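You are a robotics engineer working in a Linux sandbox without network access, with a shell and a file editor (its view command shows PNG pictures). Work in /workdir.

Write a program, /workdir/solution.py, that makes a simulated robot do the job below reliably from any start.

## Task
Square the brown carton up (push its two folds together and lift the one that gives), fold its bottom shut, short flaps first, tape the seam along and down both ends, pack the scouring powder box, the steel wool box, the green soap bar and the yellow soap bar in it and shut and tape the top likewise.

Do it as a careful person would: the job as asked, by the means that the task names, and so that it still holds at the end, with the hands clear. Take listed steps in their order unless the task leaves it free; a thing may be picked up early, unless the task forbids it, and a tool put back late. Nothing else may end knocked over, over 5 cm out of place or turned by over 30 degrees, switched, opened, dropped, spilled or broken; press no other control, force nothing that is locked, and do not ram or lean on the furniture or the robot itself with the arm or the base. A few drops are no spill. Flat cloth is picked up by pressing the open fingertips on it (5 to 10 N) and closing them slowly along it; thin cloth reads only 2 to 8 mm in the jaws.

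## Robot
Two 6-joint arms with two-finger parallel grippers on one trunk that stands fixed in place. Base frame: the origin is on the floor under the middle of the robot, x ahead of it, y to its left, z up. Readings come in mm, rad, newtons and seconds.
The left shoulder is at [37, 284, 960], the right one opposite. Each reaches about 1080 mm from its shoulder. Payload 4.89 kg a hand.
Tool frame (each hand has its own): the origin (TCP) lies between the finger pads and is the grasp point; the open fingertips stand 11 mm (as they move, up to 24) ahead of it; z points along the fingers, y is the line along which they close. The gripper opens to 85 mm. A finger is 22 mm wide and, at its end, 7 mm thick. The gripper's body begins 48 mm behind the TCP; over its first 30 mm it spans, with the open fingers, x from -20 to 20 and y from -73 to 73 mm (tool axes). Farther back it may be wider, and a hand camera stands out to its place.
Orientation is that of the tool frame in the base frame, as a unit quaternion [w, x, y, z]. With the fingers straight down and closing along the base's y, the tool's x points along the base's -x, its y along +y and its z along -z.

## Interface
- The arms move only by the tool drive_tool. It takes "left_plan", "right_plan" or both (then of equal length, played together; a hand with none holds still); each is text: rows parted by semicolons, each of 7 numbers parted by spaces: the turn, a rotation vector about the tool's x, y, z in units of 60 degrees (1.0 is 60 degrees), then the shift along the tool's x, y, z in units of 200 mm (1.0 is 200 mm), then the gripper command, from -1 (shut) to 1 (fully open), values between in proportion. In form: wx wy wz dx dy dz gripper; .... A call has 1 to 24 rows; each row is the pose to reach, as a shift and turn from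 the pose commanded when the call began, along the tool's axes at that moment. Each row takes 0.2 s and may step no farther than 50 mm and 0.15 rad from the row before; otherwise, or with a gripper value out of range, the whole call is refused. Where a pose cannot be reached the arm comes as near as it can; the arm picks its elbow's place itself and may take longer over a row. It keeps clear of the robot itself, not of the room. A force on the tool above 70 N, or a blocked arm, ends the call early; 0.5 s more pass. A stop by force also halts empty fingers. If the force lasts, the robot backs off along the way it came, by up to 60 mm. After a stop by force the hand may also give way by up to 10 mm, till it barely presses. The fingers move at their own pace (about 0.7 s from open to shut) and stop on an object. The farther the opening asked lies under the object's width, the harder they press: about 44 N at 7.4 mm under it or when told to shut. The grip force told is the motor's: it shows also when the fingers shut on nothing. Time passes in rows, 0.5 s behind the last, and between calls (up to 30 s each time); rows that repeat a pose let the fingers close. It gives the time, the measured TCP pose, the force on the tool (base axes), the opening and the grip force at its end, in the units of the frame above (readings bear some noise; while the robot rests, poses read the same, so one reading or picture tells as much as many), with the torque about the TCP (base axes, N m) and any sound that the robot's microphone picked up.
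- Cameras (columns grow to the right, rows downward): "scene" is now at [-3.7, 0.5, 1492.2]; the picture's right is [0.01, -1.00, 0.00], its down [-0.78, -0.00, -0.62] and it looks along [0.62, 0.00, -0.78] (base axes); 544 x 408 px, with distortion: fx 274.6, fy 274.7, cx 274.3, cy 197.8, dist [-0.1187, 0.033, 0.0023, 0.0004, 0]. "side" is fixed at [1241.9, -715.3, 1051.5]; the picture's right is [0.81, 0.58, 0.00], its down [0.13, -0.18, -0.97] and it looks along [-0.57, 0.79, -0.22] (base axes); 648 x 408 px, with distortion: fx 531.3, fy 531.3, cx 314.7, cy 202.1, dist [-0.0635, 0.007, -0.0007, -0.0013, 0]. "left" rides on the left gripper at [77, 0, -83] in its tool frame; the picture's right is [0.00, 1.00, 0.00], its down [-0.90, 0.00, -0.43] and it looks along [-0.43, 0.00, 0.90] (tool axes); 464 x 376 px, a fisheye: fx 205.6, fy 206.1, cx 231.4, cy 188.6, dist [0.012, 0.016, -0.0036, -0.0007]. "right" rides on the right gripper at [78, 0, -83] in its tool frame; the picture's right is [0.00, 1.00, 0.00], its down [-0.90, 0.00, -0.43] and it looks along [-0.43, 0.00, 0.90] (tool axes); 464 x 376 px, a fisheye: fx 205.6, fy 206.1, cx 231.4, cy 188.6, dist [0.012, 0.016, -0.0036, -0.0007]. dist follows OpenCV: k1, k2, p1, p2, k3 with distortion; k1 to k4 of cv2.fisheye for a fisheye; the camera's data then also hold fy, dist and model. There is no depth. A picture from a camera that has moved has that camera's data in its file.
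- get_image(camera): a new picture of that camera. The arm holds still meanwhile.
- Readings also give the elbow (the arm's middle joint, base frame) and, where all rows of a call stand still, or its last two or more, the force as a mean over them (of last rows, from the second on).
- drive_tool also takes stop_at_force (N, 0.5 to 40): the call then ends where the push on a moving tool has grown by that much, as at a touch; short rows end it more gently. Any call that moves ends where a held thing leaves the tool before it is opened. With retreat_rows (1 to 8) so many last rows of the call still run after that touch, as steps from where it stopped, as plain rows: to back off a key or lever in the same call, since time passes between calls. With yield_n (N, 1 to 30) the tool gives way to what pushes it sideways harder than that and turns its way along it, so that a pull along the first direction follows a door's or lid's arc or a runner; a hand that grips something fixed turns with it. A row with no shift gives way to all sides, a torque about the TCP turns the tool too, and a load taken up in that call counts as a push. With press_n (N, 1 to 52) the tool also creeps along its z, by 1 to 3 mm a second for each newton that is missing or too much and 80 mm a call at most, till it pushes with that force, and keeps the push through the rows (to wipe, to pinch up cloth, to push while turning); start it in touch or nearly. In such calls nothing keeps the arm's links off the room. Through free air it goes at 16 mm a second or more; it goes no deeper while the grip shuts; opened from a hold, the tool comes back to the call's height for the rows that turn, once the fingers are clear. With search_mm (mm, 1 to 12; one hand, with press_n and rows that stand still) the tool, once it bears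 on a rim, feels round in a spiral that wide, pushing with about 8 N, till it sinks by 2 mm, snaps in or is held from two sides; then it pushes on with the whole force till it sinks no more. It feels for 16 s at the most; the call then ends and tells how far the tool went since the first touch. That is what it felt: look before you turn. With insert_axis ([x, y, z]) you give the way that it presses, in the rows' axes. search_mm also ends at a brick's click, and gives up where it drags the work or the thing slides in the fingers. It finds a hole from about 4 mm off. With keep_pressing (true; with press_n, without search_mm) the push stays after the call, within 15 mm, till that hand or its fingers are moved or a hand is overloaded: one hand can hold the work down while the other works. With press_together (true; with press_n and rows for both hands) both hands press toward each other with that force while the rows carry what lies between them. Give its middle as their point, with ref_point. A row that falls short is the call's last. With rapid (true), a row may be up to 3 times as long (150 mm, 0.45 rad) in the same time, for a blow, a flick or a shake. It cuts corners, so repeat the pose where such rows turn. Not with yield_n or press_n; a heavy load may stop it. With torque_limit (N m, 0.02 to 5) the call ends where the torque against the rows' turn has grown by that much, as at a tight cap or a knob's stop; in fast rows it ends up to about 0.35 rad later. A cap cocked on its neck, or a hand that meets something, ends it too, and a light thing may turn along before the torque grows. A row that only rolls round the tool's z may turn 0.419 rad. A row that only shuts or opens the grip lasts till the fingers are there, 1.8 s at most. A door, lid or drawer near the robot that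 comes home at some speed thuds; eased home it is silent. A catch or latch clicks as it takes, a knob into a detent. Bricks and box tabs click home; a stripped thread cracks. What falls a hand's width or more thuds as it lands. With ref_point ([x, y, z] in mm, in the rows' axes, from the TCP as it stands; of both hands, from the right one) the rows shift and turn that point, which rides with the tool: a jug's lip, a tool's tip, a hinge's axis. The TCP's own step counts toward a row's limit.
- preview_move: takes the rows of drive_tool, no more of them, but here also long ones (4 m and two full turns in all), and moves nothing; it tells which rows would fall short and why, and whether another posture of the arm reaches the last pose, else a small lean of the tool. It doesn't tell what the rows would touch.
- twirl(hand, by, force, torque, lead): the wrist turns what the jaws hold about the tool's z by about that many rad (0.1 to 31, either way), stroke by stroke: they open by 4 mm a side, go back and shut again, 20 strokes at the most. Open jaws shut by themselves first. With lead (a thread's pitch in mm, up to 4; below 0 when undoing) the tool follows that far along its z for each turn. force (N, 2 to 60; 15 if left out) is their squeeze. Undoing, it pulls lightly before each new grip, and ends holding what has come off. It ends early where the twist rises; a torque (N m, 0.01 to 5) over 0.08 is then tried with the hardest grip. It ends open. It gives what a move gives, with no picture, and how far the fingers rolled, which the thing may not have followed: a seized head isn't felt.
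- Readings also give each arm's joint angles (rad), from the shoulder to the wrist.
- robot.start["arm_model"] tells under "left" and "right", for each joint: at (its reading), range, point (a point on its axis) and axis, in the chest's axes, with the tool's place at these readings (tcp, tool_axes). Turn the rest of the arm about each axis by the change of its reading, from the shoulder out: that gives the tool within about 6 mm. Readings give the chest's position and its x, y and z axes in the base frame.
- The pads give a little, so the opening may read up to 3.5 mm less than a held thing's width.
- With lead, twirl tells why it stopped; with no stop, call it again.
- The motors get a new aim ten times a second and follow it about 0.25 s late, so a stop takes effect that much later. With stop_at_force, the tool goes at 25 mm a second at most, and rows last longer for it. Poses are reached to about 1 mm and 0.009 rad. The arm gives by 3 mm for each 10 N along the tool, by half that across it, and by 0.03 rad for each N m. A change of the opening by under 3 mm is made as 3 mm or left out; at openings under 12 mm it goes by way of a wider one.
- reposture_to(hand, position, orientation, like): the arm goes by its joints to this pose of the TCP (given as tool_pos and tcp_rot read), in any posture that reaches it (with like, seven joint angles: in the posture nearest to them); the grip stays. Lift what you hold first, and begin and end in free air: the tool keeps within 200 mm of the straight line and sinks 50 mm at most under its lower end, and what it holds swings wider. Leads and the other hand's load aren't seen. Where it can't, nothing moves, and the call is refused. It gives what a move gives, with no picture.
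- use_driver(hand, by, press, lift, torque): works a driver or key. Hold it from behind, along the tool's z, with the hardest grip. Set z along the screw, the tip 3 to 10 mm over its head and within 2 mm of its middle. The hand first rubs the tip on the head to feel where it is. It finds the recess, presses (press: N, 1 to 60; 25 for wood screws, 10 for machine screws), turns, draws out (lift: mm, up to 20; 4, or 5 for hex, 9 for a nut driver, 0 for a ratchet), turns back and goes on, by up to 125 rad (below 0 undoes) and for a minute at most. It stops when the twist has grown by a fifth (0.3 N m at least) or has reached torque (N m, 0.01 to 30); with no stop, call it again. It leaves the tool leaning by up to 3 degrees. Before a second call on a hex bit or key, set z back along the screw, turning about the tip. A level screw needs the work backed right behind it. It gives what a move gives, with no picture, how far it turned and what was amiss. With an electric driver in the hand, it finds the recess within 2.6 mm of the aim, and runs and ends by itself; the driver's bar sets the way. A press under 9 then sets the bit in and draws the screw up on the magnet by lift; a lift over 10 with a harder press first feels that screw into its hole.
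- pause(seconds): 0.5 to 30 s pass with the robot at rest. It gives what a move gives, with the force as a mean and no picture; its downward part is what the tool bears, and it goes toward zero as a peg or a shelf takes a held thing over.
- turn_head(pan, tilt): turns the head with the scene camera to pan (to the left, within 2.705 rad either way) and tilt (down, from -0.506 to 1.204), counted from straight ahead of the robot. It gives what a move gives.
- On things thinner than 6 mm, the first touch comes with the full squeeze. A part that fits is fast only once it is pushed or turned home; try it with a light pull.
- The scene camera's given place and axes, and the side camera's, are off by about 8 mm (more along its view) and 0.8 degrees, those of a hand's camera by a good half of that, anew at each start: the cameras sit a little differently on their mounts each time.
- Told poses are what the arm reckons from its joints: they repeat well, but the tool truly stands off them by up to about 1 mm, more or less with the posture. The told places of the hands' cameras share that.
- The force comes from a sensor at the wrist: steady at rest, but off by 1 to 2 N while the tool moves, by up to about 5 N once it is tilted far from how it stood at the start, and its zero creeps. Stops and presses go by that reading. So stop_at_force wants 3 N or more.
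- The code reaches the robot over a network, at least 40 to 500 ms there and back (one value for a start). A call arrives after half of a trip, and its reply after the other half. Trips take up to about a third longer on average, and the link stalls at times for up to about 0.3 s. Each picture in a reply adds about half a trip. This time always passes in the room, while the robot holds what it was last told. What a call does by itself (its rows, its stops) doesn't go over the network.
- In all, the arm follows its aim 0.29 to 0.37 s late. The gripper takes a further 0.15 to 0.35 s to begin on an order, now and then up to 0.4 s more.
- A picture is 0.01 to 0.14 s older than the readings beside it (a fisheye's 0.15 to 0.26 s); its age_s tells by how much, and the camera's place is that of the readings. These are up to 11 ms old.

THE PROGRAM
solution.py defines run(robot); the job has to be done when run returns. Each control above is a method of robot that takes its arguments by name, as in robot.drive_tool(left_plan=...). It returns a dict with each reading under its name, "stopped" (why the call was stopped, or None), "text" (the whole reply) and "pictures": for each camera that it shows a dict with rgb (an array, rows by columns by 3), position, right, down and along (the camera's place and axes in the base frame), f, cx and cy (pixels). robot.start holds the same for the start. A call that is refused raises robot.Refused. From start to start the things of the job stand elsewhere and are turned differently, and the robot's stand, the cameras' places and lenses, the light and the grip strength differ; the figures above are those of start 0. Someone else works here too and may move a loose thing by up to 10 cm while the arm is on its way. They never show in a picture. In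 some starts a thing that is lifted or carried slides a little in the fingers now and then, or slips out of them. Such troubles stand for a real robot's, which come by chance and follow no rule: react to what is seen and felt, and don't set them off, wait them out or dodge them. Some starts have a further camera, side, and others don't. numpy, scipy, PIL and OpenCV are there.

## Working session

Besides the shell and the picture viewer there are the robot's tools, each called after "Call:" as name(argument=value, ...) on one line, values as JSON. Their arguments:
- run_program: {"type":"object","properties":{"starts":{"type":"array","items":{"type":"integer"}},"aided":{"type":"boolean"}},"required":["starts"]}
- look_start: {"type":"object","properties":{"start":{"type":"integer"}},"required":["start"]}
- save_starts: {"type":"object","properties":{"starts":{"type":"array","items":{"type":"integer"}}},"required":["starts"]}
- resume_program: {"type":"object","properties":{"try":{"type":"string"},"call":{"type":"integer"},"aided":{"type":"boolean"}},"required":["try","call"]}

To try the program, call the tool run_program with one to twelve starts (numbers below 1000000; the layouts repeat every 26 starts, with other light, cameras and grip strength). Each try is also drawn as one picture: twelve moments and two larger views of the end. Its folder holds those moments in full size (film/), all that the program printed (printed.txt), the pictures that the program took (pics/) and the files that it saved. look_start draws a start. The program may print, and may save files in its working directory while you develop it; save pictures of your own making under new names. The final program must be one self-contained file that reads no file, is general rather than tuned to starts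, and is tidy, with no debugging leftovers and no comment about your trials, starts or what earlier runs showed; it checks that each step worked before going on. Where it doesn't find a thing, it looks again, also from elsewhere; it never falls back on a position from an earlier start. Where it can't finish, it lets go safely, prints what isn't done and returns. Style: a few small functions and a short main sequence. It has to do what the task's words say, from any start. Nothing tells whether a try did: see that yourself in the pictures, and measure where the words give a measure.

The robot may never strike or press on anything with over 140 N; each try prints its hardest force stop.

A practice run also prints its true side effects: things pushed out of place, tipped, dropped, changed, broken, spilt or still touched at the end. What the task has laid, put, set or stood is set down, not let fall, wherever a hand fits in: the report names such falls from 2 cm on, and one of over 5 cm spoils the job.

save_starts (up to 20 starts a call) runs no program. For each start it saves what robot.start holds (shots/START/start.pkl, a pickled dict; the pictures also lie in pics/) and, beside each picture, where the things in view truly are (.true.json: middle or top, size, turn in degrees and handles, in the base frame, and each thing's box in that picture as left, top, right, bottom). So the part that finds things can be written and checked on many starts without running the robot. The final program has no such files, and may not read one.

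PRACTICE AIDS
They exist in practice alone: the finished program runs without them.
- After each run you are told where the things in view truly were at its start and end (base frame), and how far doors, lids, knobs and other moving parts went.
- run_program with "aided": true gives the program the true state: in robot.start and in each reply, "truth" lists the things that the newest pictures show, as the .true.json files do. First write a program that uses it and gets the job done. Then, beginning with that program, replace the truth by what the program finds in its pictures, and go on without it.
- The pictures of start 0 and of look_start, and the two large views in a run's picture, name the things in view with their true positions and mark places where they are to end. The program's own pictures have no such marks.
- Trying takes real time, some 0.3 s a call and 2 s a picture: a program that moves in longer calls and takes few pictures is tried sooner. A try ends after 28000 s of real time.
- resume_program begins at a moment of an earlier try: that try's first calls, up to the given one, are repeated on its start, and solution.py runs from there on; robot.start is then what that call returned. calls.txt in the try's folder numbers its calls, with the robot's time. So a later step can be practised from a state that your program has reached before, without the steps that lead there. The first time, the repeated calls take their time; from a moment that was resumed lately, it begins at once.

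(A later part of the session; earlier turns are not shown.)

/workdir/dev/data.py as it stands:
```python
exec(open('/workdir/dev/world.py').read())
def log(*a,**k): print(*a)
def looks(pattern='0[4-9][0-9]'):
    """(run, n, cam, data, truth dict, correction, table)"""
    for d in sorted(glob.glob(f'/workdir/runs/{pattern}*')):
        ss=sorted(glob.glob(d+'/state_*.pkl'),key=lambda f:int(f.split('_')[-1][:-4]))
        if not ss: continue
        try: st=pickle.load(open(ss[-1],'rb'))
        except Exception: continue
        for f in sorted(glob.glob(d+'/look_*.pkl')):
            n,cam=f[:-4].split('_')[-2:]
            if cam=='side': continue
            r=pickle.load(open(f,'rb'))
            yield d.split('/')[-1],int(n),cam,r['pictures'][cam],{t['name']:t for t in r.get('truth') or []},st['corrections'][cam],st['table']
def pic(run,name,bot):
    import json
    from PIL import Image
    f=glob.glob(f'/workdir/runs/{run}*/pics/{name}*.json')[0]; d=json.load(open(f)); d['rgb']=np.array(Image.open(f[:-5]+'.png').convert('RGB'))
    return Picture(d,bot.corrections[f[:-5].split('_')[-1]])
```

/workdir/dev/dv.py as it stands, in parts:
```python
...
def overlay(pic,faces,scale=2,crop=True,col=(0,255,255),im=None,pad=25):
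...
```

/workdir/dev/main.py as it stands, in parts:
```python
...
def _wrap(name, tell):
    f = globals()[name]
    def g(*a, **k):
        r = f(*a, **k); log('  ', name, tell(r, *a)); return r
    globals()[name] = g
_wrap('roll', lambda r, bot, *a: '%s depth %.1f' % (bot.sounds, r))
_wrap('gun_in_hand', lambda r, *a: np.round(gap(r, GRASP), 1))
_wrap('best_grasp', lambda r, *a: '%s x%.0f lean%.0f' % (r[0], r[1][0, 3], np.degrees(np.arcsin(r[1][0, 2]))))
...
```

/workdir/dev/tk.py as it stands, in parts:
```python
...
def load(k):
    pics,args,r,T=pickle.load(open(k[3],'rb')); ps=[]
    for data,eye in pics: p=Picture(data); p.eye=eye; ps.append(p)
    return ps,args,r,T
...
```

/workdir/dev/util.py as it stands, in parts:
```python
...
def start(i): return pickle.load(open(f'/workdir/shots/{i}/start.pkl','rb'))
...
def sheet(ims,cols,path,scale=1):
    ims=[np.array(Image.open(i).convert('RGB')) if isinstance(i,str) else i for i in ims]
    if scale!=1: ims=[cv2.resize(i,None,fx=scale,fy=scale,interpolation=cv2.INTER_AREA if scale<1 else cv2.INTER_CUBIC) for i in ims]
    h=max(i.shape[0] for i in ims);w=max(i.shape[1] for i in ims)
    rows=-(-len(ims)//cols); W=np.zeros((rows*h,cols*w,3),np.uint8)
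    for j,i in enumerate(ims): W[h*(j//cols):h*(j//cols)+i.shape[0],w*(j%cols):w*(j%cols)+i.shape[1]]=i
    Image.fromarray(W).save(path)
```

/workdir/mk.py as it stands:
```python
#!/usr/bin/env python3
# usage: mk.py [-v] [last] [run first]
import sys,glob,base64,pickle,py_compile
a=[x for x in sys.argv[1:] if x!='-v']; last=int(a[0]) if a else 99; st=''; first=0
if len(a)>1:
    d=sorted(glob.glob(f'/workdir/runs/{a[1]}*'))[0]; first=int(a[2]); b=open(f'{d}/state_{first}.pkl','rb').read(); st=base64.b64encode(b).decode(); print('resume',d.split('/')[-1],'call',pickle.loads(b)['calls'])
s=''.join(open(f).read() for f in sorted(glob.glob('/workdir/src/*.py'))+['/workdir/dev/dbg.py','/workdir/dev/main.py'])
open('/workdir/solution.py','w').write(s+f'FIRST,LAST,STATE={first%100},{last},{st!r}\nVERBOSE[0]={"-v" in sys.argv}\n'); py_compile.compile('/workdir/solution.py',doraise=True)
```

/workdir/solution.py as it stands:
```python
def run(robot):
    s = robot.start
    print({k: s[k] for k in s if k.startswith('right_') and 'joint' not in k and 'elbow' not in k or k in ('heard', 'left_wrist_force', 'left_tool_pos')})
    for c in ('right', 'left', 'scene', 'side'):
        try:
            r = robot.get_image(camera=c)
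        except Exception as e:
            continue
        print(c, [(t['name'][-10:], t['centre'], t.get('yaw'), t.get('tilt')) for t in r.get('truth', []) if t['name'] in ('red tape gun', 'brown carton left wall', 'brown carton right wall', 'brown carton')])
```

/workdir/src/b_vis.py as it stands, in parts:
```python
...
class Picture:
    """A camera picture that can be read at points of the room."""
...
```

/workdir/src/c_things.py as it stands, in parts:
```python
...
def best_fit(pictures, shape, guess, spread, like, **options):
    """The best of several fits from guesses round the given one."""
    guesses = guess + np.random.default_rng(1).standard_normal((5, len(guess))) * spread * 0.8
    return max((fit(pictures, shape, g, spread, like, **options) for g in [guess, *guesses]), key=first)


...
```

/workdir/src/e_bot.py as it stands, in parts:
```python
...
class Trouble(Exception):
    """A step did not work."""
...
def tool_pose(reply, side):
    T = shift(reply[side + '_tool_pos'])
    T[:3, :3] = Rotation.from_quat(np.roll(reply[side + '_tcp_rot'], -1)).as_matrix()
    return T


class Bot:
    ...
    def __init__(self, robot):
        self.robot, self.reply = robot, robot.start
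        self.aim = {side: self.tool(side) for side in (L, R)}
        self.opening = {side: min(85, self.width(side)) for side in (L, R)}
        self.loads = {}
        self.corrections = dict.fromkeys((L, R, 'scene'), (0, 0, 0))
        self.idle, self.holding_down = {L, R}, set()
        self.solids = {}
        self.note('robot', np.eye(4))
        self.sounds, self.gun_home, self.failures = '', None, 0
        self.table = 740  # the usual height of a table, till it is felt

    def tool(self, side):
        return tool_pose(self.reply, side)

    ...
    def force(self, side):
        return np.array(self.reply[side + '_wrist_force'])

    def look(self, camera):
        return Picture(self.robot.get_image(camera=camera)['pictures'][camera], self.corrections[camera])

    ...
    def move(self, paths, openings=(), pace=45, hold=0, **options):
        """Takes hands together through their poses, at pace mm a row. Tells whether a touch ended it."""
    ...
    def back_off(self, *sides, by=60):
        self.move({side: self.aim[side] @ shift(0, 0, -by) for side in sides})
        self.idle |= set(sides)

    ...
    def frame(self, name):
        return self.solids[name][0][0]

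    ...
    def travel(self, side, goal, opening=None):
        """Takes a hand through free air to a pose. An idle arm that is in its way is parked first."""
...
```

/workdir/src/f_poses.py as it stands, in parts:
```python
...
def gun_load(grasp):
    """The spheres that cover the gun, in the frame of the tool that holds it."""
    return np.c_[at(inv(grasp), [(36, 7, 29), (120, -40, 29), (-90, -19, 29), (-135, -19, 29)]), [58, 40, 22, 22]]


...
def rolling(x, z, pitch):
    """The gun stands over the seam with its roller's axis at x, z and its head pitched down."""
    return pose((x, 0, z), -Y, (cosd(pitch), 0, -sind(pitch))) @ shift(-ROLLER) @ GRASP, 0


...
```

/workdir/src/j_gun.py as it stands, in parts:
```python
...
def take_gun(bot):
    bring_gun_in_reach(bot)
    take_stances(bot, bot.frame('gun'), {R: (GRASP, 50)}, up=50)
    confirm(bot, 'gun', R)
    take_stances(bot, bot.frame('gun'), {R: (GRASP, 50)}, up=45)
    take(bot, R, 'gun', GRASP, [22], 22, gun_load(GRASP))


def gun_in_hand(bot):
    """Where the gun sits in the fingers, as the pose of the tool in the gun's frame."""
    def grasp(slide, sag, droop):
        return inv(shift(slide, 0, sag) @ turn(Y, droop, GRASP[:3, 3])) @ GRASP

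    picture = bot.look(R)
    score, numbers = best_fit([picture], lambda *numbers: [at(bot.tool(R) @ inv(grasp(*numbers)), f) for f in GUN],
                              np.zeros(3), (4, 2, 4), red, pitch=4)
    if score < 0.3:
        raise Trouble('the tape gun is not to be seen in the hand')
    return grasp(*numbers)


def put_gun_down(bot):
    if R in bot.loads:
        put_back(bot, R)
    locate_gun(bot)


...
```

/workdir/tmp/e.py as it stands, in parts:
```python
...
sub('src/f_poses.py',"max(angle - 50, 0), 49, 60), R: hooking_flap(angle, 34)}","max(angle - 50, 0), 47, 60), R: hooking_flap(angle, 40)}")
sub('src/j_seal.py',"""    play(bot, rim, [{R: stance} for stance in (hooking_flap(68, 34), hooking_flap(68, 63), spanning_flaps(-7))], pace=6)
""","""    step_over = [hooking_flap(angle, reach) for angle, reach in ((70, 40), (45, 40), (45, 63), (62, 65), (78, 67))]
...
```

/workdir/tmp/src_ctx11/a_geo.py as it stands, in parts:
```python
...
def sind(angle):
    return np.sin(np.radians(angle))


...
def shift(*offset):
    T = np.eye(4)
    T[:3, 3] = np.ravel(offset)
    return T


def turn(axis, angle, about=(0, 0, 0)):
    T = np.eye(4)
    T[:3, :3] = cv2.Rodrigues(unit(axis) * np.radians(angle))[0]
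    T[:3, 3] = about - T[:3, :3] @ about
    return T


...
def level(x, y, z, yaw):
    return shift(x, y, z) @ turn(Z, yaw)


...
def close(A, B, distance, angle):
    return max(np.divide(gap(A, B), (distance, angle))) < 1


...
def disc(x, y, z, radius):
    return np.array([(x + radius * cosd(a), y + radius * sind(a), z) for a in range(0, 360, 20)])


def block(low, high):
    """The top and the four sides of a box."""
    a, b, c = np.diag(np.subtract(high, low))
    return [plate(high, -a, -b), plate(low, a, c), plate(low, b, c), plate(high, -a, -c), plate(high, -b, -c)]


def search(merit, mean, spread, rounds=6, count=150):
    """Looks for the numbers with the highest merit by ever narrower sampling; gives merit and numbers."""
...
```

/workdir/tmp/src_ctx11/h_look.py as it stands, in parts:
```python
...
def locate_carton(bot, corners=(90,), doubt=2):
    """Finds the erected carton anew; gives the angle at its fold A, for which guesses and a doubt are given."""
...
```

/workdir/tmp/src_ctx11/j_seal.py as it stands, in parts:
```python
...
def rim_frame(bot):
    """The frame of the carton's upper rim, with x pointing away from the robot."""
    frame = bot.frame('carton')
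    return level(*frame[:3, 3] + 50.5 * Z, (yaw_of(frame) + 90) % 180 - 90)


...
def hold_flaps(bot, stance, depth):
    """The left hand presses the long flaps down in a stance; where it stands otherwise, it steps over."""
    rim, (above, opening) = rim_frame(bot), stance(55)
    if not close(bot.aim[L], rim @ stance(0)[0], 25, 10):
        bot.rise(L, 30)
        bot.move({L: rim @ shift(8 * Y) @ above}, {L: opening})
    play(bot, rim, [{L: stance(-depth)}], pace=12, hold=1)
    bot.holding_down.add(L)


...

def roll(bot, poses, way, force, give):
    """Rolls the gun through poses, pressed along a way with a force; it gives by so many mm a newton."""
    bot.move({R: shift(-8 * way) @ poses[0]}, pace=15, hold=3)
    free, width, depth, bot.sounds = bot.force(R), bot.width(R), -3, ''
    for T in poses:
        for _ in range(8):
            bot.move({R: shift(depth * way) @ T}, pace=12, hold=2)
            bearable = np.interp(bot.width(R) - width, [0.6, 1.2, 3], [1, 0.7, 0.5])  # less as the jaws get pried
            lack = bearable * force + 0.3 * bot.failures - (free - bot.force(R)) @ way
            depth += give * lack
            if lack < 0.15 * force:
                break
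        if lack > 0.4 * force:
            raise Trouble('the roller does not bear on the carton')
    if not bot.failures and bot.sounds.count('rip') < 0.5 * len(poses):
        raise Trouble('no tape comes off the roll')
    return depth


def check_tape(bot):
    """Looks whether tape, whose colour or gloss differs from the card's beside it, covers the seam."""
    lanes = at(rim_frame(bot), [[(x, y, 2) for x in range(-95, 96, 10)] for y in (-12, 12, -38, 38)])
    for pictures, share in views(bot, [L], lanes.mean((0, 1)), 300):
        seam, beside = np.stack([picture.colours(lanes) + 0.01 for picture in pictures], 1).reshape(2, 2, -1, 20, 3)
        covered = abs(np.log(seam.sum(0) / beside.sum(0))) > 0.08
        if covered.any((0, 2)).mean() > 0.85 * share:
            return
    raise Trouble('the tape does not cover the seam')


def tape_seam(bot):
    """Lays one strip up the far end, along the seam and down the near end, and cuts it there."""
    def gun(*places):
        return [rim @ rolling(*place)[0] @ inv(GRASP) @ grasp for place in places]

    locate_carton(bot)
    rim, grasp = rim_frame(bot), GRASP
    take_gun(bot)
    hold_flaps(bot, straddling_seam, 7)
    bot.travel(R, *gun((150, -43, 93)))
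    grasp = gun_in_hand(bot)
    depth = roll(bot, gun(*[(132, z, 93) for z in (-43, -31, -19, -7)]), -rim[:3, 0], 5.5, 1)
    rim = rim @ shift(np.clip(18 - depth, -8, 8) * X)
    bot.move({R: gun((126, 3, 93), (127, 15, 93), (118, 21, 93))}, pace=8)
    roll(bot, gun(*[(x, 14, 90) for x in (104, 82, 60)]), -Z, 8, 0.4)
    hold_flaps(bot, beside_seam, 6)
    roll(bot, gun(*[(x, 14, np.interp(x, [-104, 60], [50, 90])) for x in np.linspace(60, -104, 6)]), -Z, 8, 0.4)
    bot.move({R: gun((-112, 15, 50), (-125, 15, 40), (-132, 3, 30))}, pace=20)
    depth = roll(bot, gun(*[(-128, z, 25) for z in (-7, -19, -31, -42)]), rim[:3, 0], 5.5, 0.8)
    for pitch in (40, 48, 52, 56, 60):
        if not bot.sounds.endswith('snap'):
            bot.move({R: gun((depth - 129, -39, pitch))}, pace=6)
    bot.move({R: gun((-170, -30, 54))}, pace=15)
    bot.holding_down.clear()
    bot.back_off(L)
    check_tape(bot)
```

View /workdir/tmp/a.png

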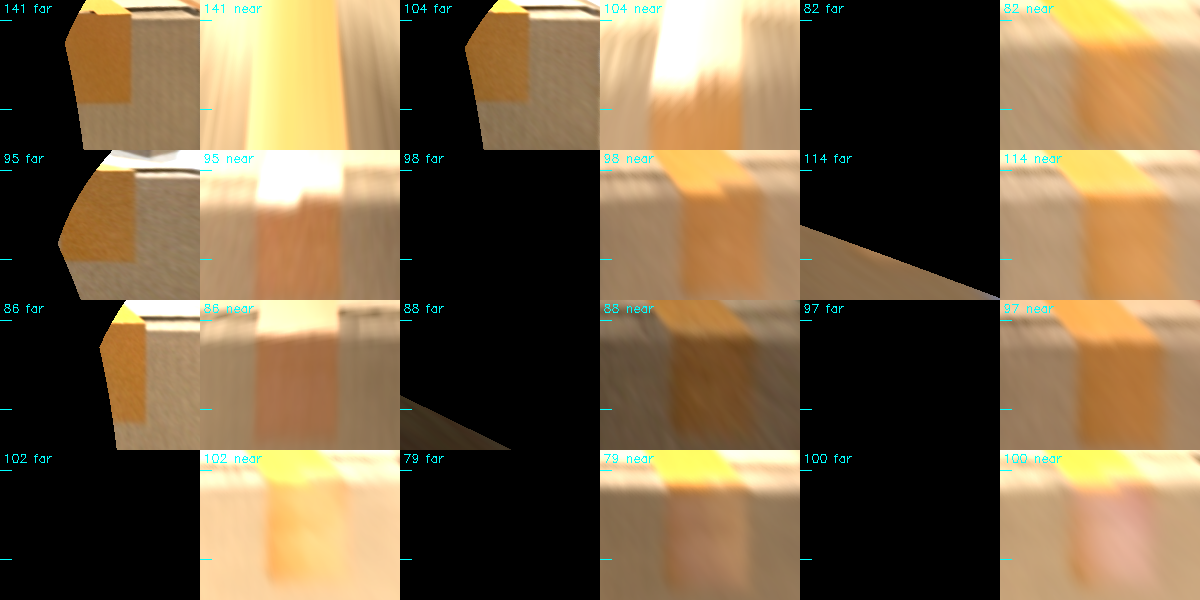

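```bash
cd /workdir && cat > dev/inhand.py <<'E'
exec(open('/workdir/dev/data.py').read())
import re,os
def camT(d):
    T=shift(d['position']); T[:3,:3]=np.transpose([d['right'],d['down'],d['along']]); return T
M=inv(camT(json.load(open(sorted(glob.glob('/workdir/shots/11/pics/*right.json'))[0]))))@tool_pose(start(11),R)
def grasp(slide, sag, droop): return inv(shift(slide, 0, sag) @ turn(Y, droop, GRASP[:3, 3])) @ GRASP
def cases():
    for d in sorted(glob.glob('/workdir/runs/0[5-9]*')):
        if not os.path.exists(d+'/log.txt'): continue
        Ls=open(d+'/log.txt').read().splitlines()
        for i,l in enumerate(Ls):
            if not ('gun_in_hand' in l or 'in hand' in l) or 'look right' not in Ls[i-1]: continue
            n=int(Ls[i-1].split()[0][1:]); r=pickle.load(open(d+'/look_%03d_right.pkl'%n,'rb'))
            t=[t for t in r.get('truth') or [] if 'gun' in t['name']]
            st=pickle.load(open(sorted(glob.glob(d+'/state_*.pkl'))[-1],'rb'))
            p=Picture(r['pictures'][R],st['corrections'][R]); tl=camT(p.data)@M
            tl[:3,3]=np.array(re.search(r'\| r\d+ \[([^\]]*)\]',Ls[i-2])[1].split(),float)
            true=None
            if t:
                G=inv(tl@inv(GRASP)); c=at(G,t[0]['centre']); h=at(G,t[0]['handles'][0]); dr=-np.degrees(np.arctan2(c[2]-h[2],c[0]-h[0]))
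                true=np.array([c[0],c[2]-29+42*sind(dr),dr,c[1]])
            yield d[14:17]+'_'+d[23:]+'#%d'%n,p,tl,true
def lateral(n): return n[1]-183.5*sind(n[2])
E
cat > tmp/t5.py <<'E'
exec(open('/workdir/dev/inhand.py').read())
E=[];k=0
for name,p,tl,true in cases():
    k+=1
    if true is None: continue
    sc,n=best_fit([p], lambda *n: [at(tl @ inv(grasp(*n)), f) for f in GUN], np.zeros(3), (4, 2, 4), red, pitch=4)
    E.append([*(n-true[:3]),lateral(n)-lateral(true),lateral(true)])
    if abs(E[-1][3])>5 or abs(lateral(true))>10: print(name,'%.2f'%sc,n.round(1),true.round(1),'lat %.1f true %.1f'%(lateral(n),lateral(true)))
print(k,len(E),np.mean(E,0),np.std(E,0))
E
time python tmp/t5.py
```

```text
051_0#375 0.62 [ 3.5 -3.7  3.7] [ 2.2 -2.3  4.  -2.4] lat -15.6 true -15.1
052_9#136 0.38 [-0.7 -4.6 -5.4] [ 2.1  0.7  0.6 -1.9] lat 12.6 true -1.1
054_41#144 0.65 [ 3.  -1.3  7.5] [ 3.  -0.3  7.3 -1.2] lat -25.2 true -23.5
062_20#143 0.62 [4.9 1.7 9.5] [ 3.2 -0.5  8.7 -2.1] lat -28.6 true -28.3
062_20#368 0.54 [ 7.   1.5 13.2] [ 4.2  0.4 11.6 -2.5] lat -40.5 true -36.5
062_25#136 0.61 [4.7 1.6 4.9] [ 4.1 -0.   4.7 -1.8] lat -14.1 true -15.0
062_36#131 0.59 [4.1 2.  5.5] [ 3.2  0.4  4.4 -1.8] lat -15.6 true -13.6
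062_44#135 0.57 [ 7.1 -1.6  2.7] [ 6.2  0.9  3.8 -2.5] lat -10.2 true -11.3
063_23#396 0.48 [-0.6 -2.5 -1.5] [ 3.1  0.1  1.2 -0.8] lat 2.2 true -3.8
064_53#403 0.44 [ 2.8 -2.1 -2.5] [ 0.1 -0.6  1.3 -1.8] lat 5.8 true -4.9
064_58#406 0.51 [-0.4  0.3 11.9] [-0.8 -6.9  8.2 -0.9] lat -37.6 true -33.0
064_68#133 0.52 [3.4 3.2 7.9] [ 3.2  1.1  5.6 -1.7] lat -22.0 true -16.7
064_70#145 0.54 [2.8 0.9 6.4] [ 2.1 -0.1  4.9 -1.1] lat -19.6 true -15.9
067_68#428 0.47 [0.8 2.  6.2] [ 1.  -1.1  3.5 -2.4] lat -17.8 true -12.4
067_68#492 0.51 [2.2 1.9 7.9] [ 1.2 -0.5  5.9 -2.5] lat -23.2 true -19.3
074_114#132 0.34 [ 2.2 -8.6  1.6] [ 7.1  1.1 10.8 -1.8] lat -13.6 true -33.3
146 96 [ 0.38  0.25  0.2  -0.38 -4.49] [1.3  2.58 1.72 3.54 7.56]
real	0m32.260s
user	0m31.727s
sys	0m0.360s
```

```bash
cd /workdir && cat > tmp/t6.py <<'E'
exec(open('/workdir/dev/inhand.py').read())
C=[c for c in cases() if c[3] is not None]
model=GUN+[disc(141.5,-50.5,z,12) for z in (3,55)]+[disc(36,7,z,54) for z in (4,53.5)]+[disc(36,7,58,15)]
ims=[]
for name,p,tl,true in C:
    if name in ('052_9#136','074_114#132','064_53#403','062_20#368','063_23#396','062_44#135'):
        im=overlay(p,[at(tl@inv(grasp(*true[:3])),f) for f in model],2.4,False)[:760,150:760]
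        cv2.putText(im,name,(3,12),0,.5,(0,255,255),1); ims.append(im)
sheet(ims,3,'/workdir/tmp/a.png')
E
python tmp/t6.py
```

```text
(no output)
```

View /workdir/tmp/a.png

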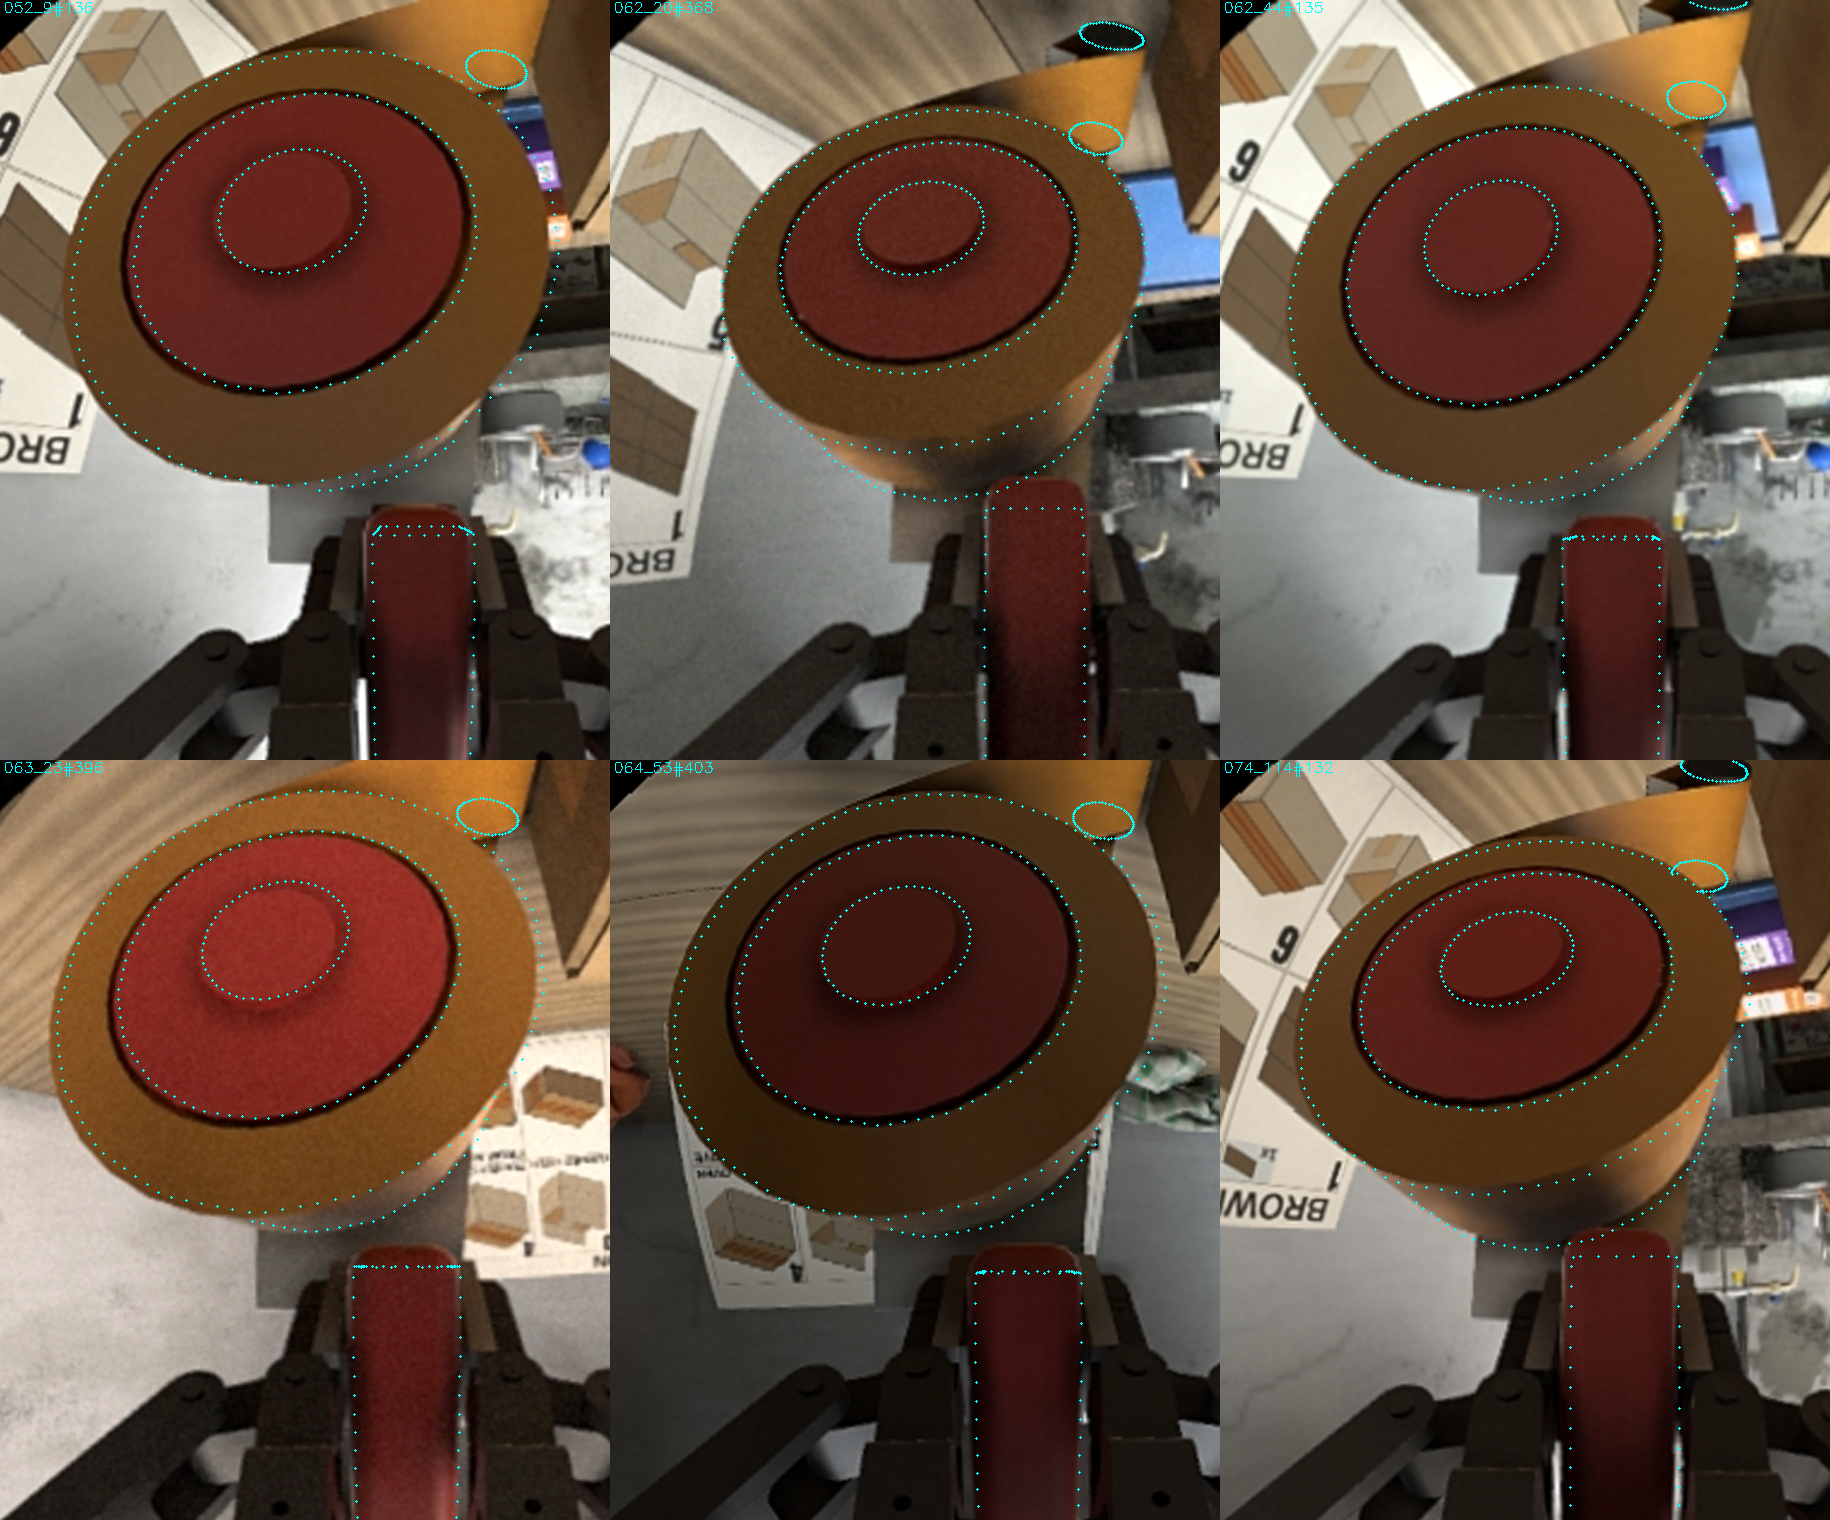

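```bash
cd /workdir && cat > tmp/t7.py <<'E'
exec(open('/workdir/dev/inhand.py').read())
C=[c for c in cases() if c[3] is not None]
def either(c): return np.maximum(red(c),AMBER(c))
def g4(slide,sag,droop,aside=0): return inv(shift(slide, aside, sag) @ turn(Y, droop, GRASP[:3, 3])) @ GRASP
def ev(tag,faces,guess,spread,like,f=best_fit,**o):
    E=[];t=time.time()
    for name,p,tl,true in C:
        sc,n=f([p], lambda *n: [at(tl @ inv(g4(*n)), f) for f in faces], np.array(guess,float), spread, like, **o)
        E.append([*(n[:3]-true[:3]),lateral(n)-lateral(true),sc])
    E=np.array(E); print(tag,'mean',E.mean(0),'sd',E.std(0),'max',np.sort(abs(E[:,3]))[-4:],'minsc %.2f'%E[:,4].min(),'%.2fs'%((time.time()-t)/len(C)),flush=True)
H2=block((-152,-30,14),(-23,-8,44))
ev('hub',[disc(*HUB,37)],(2,0,2,-2),(4,2,5,1.5),red,pitch=4)
ev('hub+H2',H2+[disc(*HUB,37)],(2,0,2,-2),(4,2,5,1.5),red,pitch=4)
ev('GUN',GUN,(2,0,2,-2),(4,2,5,1.5),red,pitch=4)
ev('hub c.5',[disc(*HUB,37)],(2,0,2,-2),(4,2,5,1.5),red,pitch=4,contrast=.5)
ev('hub+roll',[disc(*HUB,37),disc(*HUB,54)],(2,0,2,-2),(4,2,5,1.5),either,pitch=4,contrast=1)
ev('hub s1',[disc(*HUB,37)],(2,0,2,-2),(4,1,5,1.5),red,pitch=4)
E
time python tmp/t7.py
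```

```text
hub mean [ 0.57  0.22  0.61 -1.72  0.98] sd [0.85 1.09 0.64 1.74 0.03] max [4.46 4.95 5.34 6.05] minsc 0.82 0.13s
hub+H2 mean [ 0.27  0.45  0.65 -1.62  0.51] sd [1.06 2.05 1.41 2.94 0.03] max [ 6.13  6.22 13.21 13.59] minsc 0.45 0.32s
GUN mean [ 0.87 -0.56  0.08 -0.82  0.61] sd [0.9  1.74 1.01 2.08 0.06] max [5.11 5.17 5.55 6.06] minsc 0.47 0.29s
hub c.5 mean [ 0.66  0.06  0.62 -1.91  0.98] sd [0.88 1.1  0.65 1.76 0.03] max [4.86 5.34 6.22 6.61] minsc 0.82 0.12s
hub+roll mean [ 1.26 -1.44 -0.15 -0.95  0.9 ] sd [0.78 1.08 0.55 1.59 0.07] max [3.54 3.94 4.85 5.24] minsc 0.73 0.26s
hub s1 mean [ 0.54  0.31  0.65 -1.77  0.98] sd [0.85 1.08 0.7  1.83 0.03] max [5.12 5.4  5.76 5.93] minsc 0.83 0.12s
real	2m4.540s
user	2m4.141s
sys	0m0.240s
```

```bash
cd /workdir && cp -r src tmp/src_ctx12 && python - <<'E'
import sys; sys.path.insert(0,'dev')
from ed import sub
s=open('src/j_gun.py').read()
a=s.index('def gun_in_hand'); b=s.index('def put_gun_down')
s=s[:a]+'''def gun_in_hand(bot):
    """Where the gun sits in the fingers, judged by its hub, as the pose of the tool in the gun's frame."""
    def grasp(slide, sag, droop, aside=0):
        return inv(shift(slide, aside, sag) @ turn(Y, droop, GRASP[:3, 3])) @ GRASP

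    picture = bot.look(R)
    score, numbers = best_fit([picture], lambda *numbers: [at(bot.tool(R) @ inv(grasp(*numbers)), GUN[-1])],
                              np.array([2, 0, 2, -2]), (4, 2, 5, 1.5), red, pitch=4)
    if score < 0.4:
        raise Trouble('the tape gun is not to be seen in the hand')
    return grasp(*numbers[:3])


'''+s[b:]
open('src/j_gun.py','w').write(s)

s=open('src/j_seal.py').read()
s=s.replace('''    if not close(bot.aim[L], rim @ stance(0)[0], 25, 10):
''','''    if L not in bot.holding_down:
        bot.travel(L, rim @ above, opening)
    elif not close(bot.aim[L], rim @ stance(0)[0], 25, 10):
''')
a=s.index('def roll('); b=s.index('def check_tape')
s=s[:a]+'''def gun_poses(bot, rim, *places):
    """The tool poses that bring the roller to places, each given as x, z and pitch."""
    return [rim @ rolling(*place)[0] @ inv(GRASP) @ bot.gun_grasp for place in places]


def roll(bot, poses, way, force, give):
    """Rolls the gun through poses, pressed along a way with a force; it gives by so many mm a newton."""
    bot.move({R: shift(-8 * way) @ poses[0]}, pace=15, hold=3)
    free, width, depth = bot.force(R), bot.width(R), -3
    for T in poses:
        for _ in range(8):
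            bot.move({R: shift(depth * way) @ T}, pace=12, hold=2)
            bearable = np.interp(bot.width(R) - width, [0.6, 1.2, 3], [1, 0.7, 0.5])  # less as the jaws get pried
            lack = bearable * force + 0.3 * bot.failures - (free - bot.force(R)) @ way
            depth += give * lack
            if lack < 0.15 * force:
                break
        if lack > 0.4 * force:
            raise Trouble('the roller does not bear on the carton')
    return depth


def lay_tape(bot, rim, places, way=-Z, force=8, give=0.4):
    """Rolls a stretch of tape on, and again where it is not heard coming off; gives how deep it was pressed."""
    bot.sounds = ''
    for aside in (0, 0, 9, -9):
        bot.move({R: gun_poses(bot, shift(-8 * way) @ rim, places[0])}, pace=15)
        bot.gun_grasp = gun_in_hand(bot)
        depth = roll(bot, gun_poses(bot, rim @ shift(aside * Y), *places), way, force, give)
        if bot.sounds.count('rip') > 1:
            return depth
        bot.move({R: gun_poses(bot, shift(-8 * way) @ rim, places[-1])}, pace=15)
    if not bot.failures:  # in a further try, the tape may lie there already
        raise Trouble('no tape comes off the roll')
    return depth


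def along_seam(start, end):
    return [(x, 14, np.interp(x, [-104, 60], [50, 90])) for x in np.linspace(start, end, 3)]


def cut_tape(bot, rim, x):
    """Tips the gun up at the near end till its blade cuts the tape."""
    for pitch in (40, 48, 52, 56, 60):
        if not bot.sounds.endswith('snap'):
            bot.move({R: gun_poses(bot, rim, (x, -39, pitch))}, pace=6)
    bot.move({R: gun_poses(bot, rim, (-170, -30, 54))}, pace=15)


'''+s[b:]
a=s.index('def tape_seam')
s=s[:a]+'''def tape_seam(bot):
    """Lays one strip up the far end, along the seam and down the near end, and cuts it there."""
    locate_carton(bot)
    rim, bot.gun_grasp = rim_frame(bot), GRASP
    take_gun(bot)
    hold_flaps(bot, straddling_seam, 7)
    bot.travel(R, *gun_poses(bot, rim, (150, -43, 93)))
    depth = lay_tape(bot, rim, [(132, z, 93) for z in (-43, -31, -19, -7)], -rim[:3, 0], 5.5, 1)
    rim = rim @ shift(np.clip(18 - depth, -8, 8) * X)
    bot.move({R: gun_poses(bot, rim, (126, 3, 93), (127, 15, 93), (118, 21, 93))}, pace=8)
    lay_tape(bot, rim, along_seam(104, 60))
    hold_flaps(bot, beside_seam, 6)
    bot.holding_down.clear()  # the tape holds the flaps now; the left hand only steadies the carton
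    lay_tape(bot, rim, along_seam(60, -22))
    lay_tape(bot, rim, along_seam(-22, -104))
    bot.move({R: gun_poses(bot, rim, (-112, 15, 50), (-125, 15, 40), (-132, 3, 30))}, pace=20)
    depth = lay_tape(bot, rim, [(-128, z, 25) for z in (-7, -19, -31, -42)], rim[:3, 0], 5.5, 0.8)
    cut_tape(bot, rim, depth - 129)
    bot.back_off(L)
    check_tape(bot)


'''
open('src/j_seal.py','w').write(s)
s=open('src/e_bot.py').read()
s=s.replace("self.sounds, self.gun_home, self.failures = '', None, 0","self.sounds, self.gun_home, self.gun_grasp, self.failures = '', None, GRASP, 0")
open('src/e_bot.py','w').write(s)
s=open('dev/main.py').read()
s=s.replace("_wrap('gun_in_hand', lambda r, *a: np.round(gap(r, GRASP), 1))","_wrap('gun_in_hand', lambda r, *a: np.round((at(GRASP @ inv(r), ROLLER) - ROLLER)[::2]).astype(int))")
open('dev/main.py','w').write(s)
E
cat dev/mkstate.py; grep -c get_image runs/082_start130/calls.txt; ls runs/082_start130/pics/*.png | sed 's/.*\///; s/.png//' | tr '\n' ' '; echo; grep get_image runs/082_start130/calls.txt | awk '{printf "%s:%d ",$1,$2}'; sed -n 60,142p src/i_square.py
```

```text
# mkstate.py run step call x y : state after a gun slip, saved as state_<step>.pkl in runs/<run>/slip
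exec(open('/workdir/dev/data.py').read())
import sys
run,k,call,x,y=sys.argv[1],*map(int,sys.argv[2:])
d=glob.glob(f'/workdir/runs/{run}*')[0]; s=pickle.load(open(f'{d}/state_{k}.pkl','rb'))
s['calls']=call; s['slip']=(x,y); pickle.dump(s,open(f'{d}/state_{100+k}.pkl','wb'))
84
000_left 000_right 000_scene 000_side 004_left 005_right 007_scene 008_left 009_right 018_left 020_left 031_right 040_right 043_right 054_left 056_left 071_left 073_right 095_left 097_right 099_left 101_right 111_left 114_right 123_left 126_right 128_left 130_left 132_right 160_left 162_right 164_right 173_right 175_right 184_right 237_left 246_right 248_left 251_right 260_left 262_right 271_left 273_right 275_left 277_right 279_left 283_right 290_left 291_right 298_right 300_left 302_right 304_left 307_right 319_left 321_right 323_left 326_right 336_left 337_right 343_right 345_left 347_right 349_left 353_right 360_left 361_right 367_right 369_left 371_right 374_left 377_right 384_left 385_right 392_right 394_right 396_left 398_right 423_left 425_right 427_right 429_right 438_right 486_left 495_right 497_right 504_right 512_left 
4:4 5:5 6:6 7:6 8:6 14:39 16:43 24:69 31:82 33:85 41:106 43:110 54:141 56:144 72:204 74:207 76:212 78:213 86:259 88:264 96:291 98:298 100:304 102:311 104:312 128:379 130:383 132:390 140:403 142:409 150:427 200:510 208:537 210:541 212:544 220:587 222:593 230:621 232:626 234:629 236:630 238:634 241:640 248:657 249:658 255:676 257:678 259:681 261:685 264:695 275:717 277:721 279:725 282:732 291:757 292:757 298:775 300:778 302:782 304:786 307:794 314:810 315:810 321:827 323:829 325:832 327:836 330:847 337:863 338:864 344:880 346:885 348:889 350:892 374:961 376:965 378:969 380:975 388:994 435:1072 443:1096 445:1098 452:1109 460:1128     play(bot, frame, [{L: behind_fold(0)}])
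    if not play(bot, frame, [{R: against_fold(350, 11.5)}], stop_at_force=5):
        raise Trouble('the fingers missed the folds')
    felt = frame @ shift(((inv(frame) @ bot.aim[R])[0, 3] - 381) * X)
    play(bot, felt, [{R: against_fold(370 - by, z)} for by, z in ((6, 12), (12, 23), (push, 23))], pace=3, hold=2)
    angles = (12, 16, 20, 25, 30, 40, 50, 60, 70, 78, 86)
    bot.move({L: [frame @ behind_fold(np.interp(angle, [40, 82], [0, 27]))[0] for angle in angles],
              R: [felt @ lifting_fold(angle)[0] for angle in angles]}, pace=20)
    play(bot, felt, [{R: lifting_fold(angle, ease)} for angle, ease in ((78, 8), (58, 25), (35, 35))], pace=30)
    bot.back_off(L, R)
    del bot.solids['flat carton']
    bot.note('carton', frame @ shift(180, 0, 79) @ LYING, [TUBE])


def measure_corner(bot):
    """The angle at fold A of the opened carton, and that fold's frame."""
    corner = locate_carton(bot, (6, 30, 85), 12)
    frame = shift((bot.table - bot.frame('carton')[2, 3]) * Z) @ bot.frame('carton') @ inv(LYING)
    frame = frame @ shift((-110 - 77 * cosd(corner)) * X)
    if corner < 15:
        del bot.solids['carton']
        bot.note('flat carton', frame)
        raise Trouble('the carton still lies flat')
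    return corner, frame


def overbend_walls(bot, corner, frame):
    """Pins a flap and leans the walls well past upright, since they spring back."""
    take_stances(bot, frame, {L: pinning_flap(-160, 25)})
    take_stances(bot, frame @ shift(25 * X), {R: pushing_wall(corner)})
    play(bot, frame, [{L: pinning_flap(y, 10)} for y in (-145, -110)], pace=15)
    press_down(bot, L, 20, 6)
    for start in (corner, 80, 80):
        play(bot, frame, [{R: pushing_wall(angle)} for angle in np.linspace(start, 137, 15)], hold=9)
        play(bot, frame, [{R: pushing_wall(angle)} for angle in (130, 120, 110, 103, *range(98, 73, -2))])
    bot.back_off(L, R)
    bot.note('carton', frame @ shift(110, 0, 79) @ LYING, [TUBE])


def square_carton(bot):
    if 'flat carton' in bot.solids:
        open_carton(bot)
    for _ in range(3):
        corner, frame = measure_corner(bot)
        if corner > 86 - bot.failures:
            return
        overbend_walls(bot, corner, frame)
    raise Trouble('the carton does not stay square')


def carry_carton(bot, goal):
    """Takes the carton between the fingertips of both hands and sets it down in another frame."""
    def hands(frames, out):
        return {side: [frame @ shift(out * wall) @ T for frame in frames] for side, (wall, T) in hugs.items()}

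    start, *extent = bot.solids['carton'][0]
    margin, hugs = best_hug(bot, start, goal, extent)
    if margin < -10:
        raise Trouble('the hands cannot take the carton between them')
    for side, (T,) in hands([start], 25).items():
        bot.travel(side, T, 40)
    free = bot.force(L) - bot.force(R)
    bot.move(hands([start], -2.5), pace=6, hold=2)
    if (bot.force(L) - bot.force(R) - free) @ start[:3, :3] @ hugs[L][0] < 5:
        raise Trouble('the carton is not between the hands')
    bot.move(hands(carry_way(start, goal, extent, bot.table, 10), -2.5), pace=20)
    bot.move(hands([goal], -2.5), pace=4, hold=1)
    bot.move(hands([goal], 25), pace=8)
    bot.note('carton', goal, [extent])


def stand_carton(bot, attitude, rim):
    """Brings the carton to where it can be shut and taped, turned as given, its rim at a height."""
    locate_carton(bot)
    extent = bot.solids['carton'][0][1:]
    goal = rested(working_place(bot, rim) @ attitude, extent, bot.table)
    for stop in carry_plan(bot, bot.frame('carton'), goal, extent):
        carry_carton(bot, stop)
        locate_carton(bot)
        if not close(bot.frame('carton'), stop, 20, 8):
            raise Trouble('the carton did not come to stand where it was set')
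```

```bash
cd /workdir && sed -n 264,276p runs/082_start130/calls.txt | tr '\n' ';'; cat > tmp/t8.py <<'E'
exec(open('/workdir/dev/inhand.py').read())
from PIL import Image
ims=[]
for n in ('304_left','307_right','323_left','326_right'):
    ims.append(cv2.resize(np.array(Image.open(f'/workdir/runs/082_start130/pics/{n}.png').convert('RGB')),None,fx=1.5,fy=1.5))
    T=camT(json.load(open(f'/workdir/runs/082_start130/pics/{n}.json')))@M; print(n,T[:3,3],T[:3,2],T[:3,1])
sheet(ims,2,'/workdir/tmp/a.png')
E
python tmp/t8.py
```

```text
264 695.7 s get_image;265 697.5 s drive_tool;266 699.5 s drive_tool;267 701.0 s drive_tool;268 701.9 s drive_tool;269 702.9 s drive_tool;270 704.7 s drive_tool;271 705.7 s drive_tool;272 707.3 s drive_tool;273 711.8 s drive_tool;274 717.0 s drive_tool;275 717.2 s get_image;276 721.0 s drive_tool;304_left [462.43 130.19 965.73] [ 0.17 -0.12 -0.98] [0.59 0.81 0.  ]
307_right [489.89 115.06 844.03] [-0.05 -0.34 -0.94] [ 0.99 -0.13 -0.  ]
323_left [462.33 130.67 965.81] [ 0.17 -0.13 -0.98] [ 0.59  0.81 -0.  ]
326_right [436.98 109.33 843.56] [-0.04 -0.34 -0.94] [ 0.99 -0.13  0.01]
```

View /workdir/tmp/a.png

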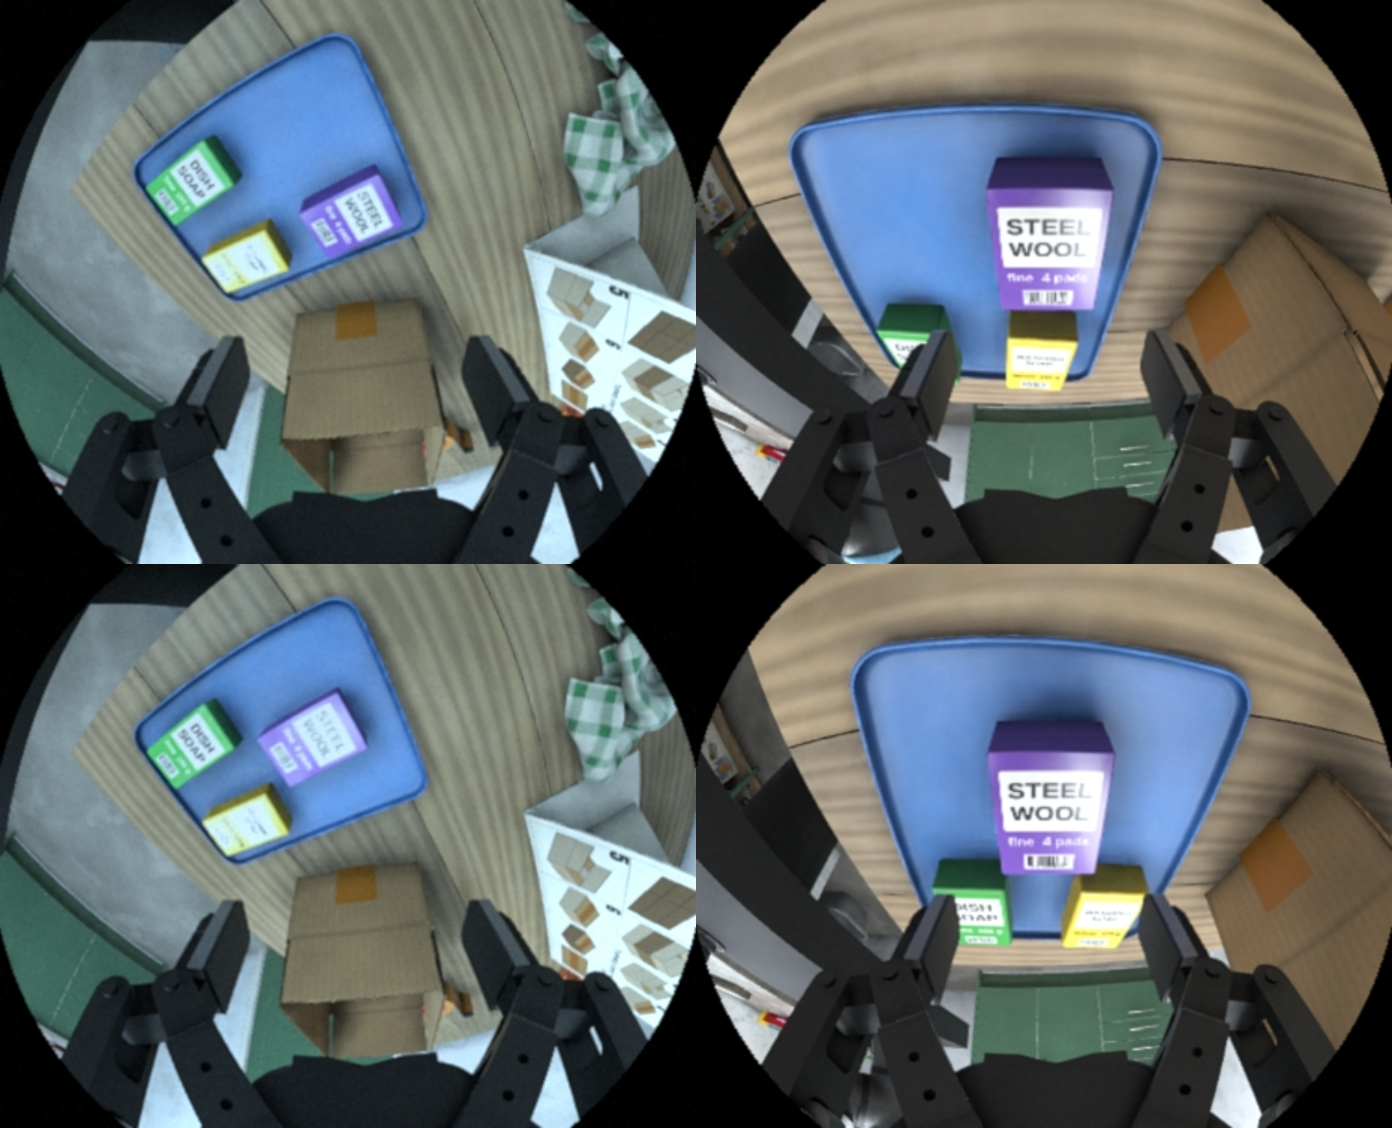

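```bash
cd /workdir && cat > dev/t_redo.py <<'E'
_real = tape_seam
def _test(bot):
    if bot.failures: return _real(bot)
    bot.aim = {s: bot.tool(s) for s in (L, R)}; bot.aim[L] = shift(-4 * Z) @ bot.aim[L]
    bot.opening = {L: 60, R: 0}; bot.idle = set(); bot.holding_down.clear()
    bot.loads[R] = Load('gun', bot.frame('gun'), GRASP, gun_load(GRASP)); del bot.solids['gun']
    rim = level(707, 29, 908, -30.7); bot.gun_grasp = GRASP
    if MODE == 'retry': raise Trouble('test')
    lay_tape(bot, rim, along_seam(-22, -104))
    bot.move({R: gun_poses(bot, rim, (-112, 15, 50), (-125, 15, 40), (-132, 3, 30))}, pace=20)
    depth = lay_tape(bot, rim, [(-128, z, 25) for z in (-7, -19, -31, -42)], rim[:3, 0], 5.5, 0.8)
    cut_tape(bot, rim, depth - 129)
    bot.back_off(L)
    check_tape(bot)
    bot.robot.get_image(camera='side')
STEPS[8] = ('test', _test)
_roll = roll
def roll(bot, *a):
    if MODE == 'redo' and not hasattr(bot, 'once'): bot.once = 1; bot.sounds = 'rip'
    return _roll(bot, *a)
E
./mk.py 9 083 8; cat dev/t_redo.py >> solution.py; echo "MODE='redo'" >> solution.py
```

```text
resume 083_start141 call 134
```

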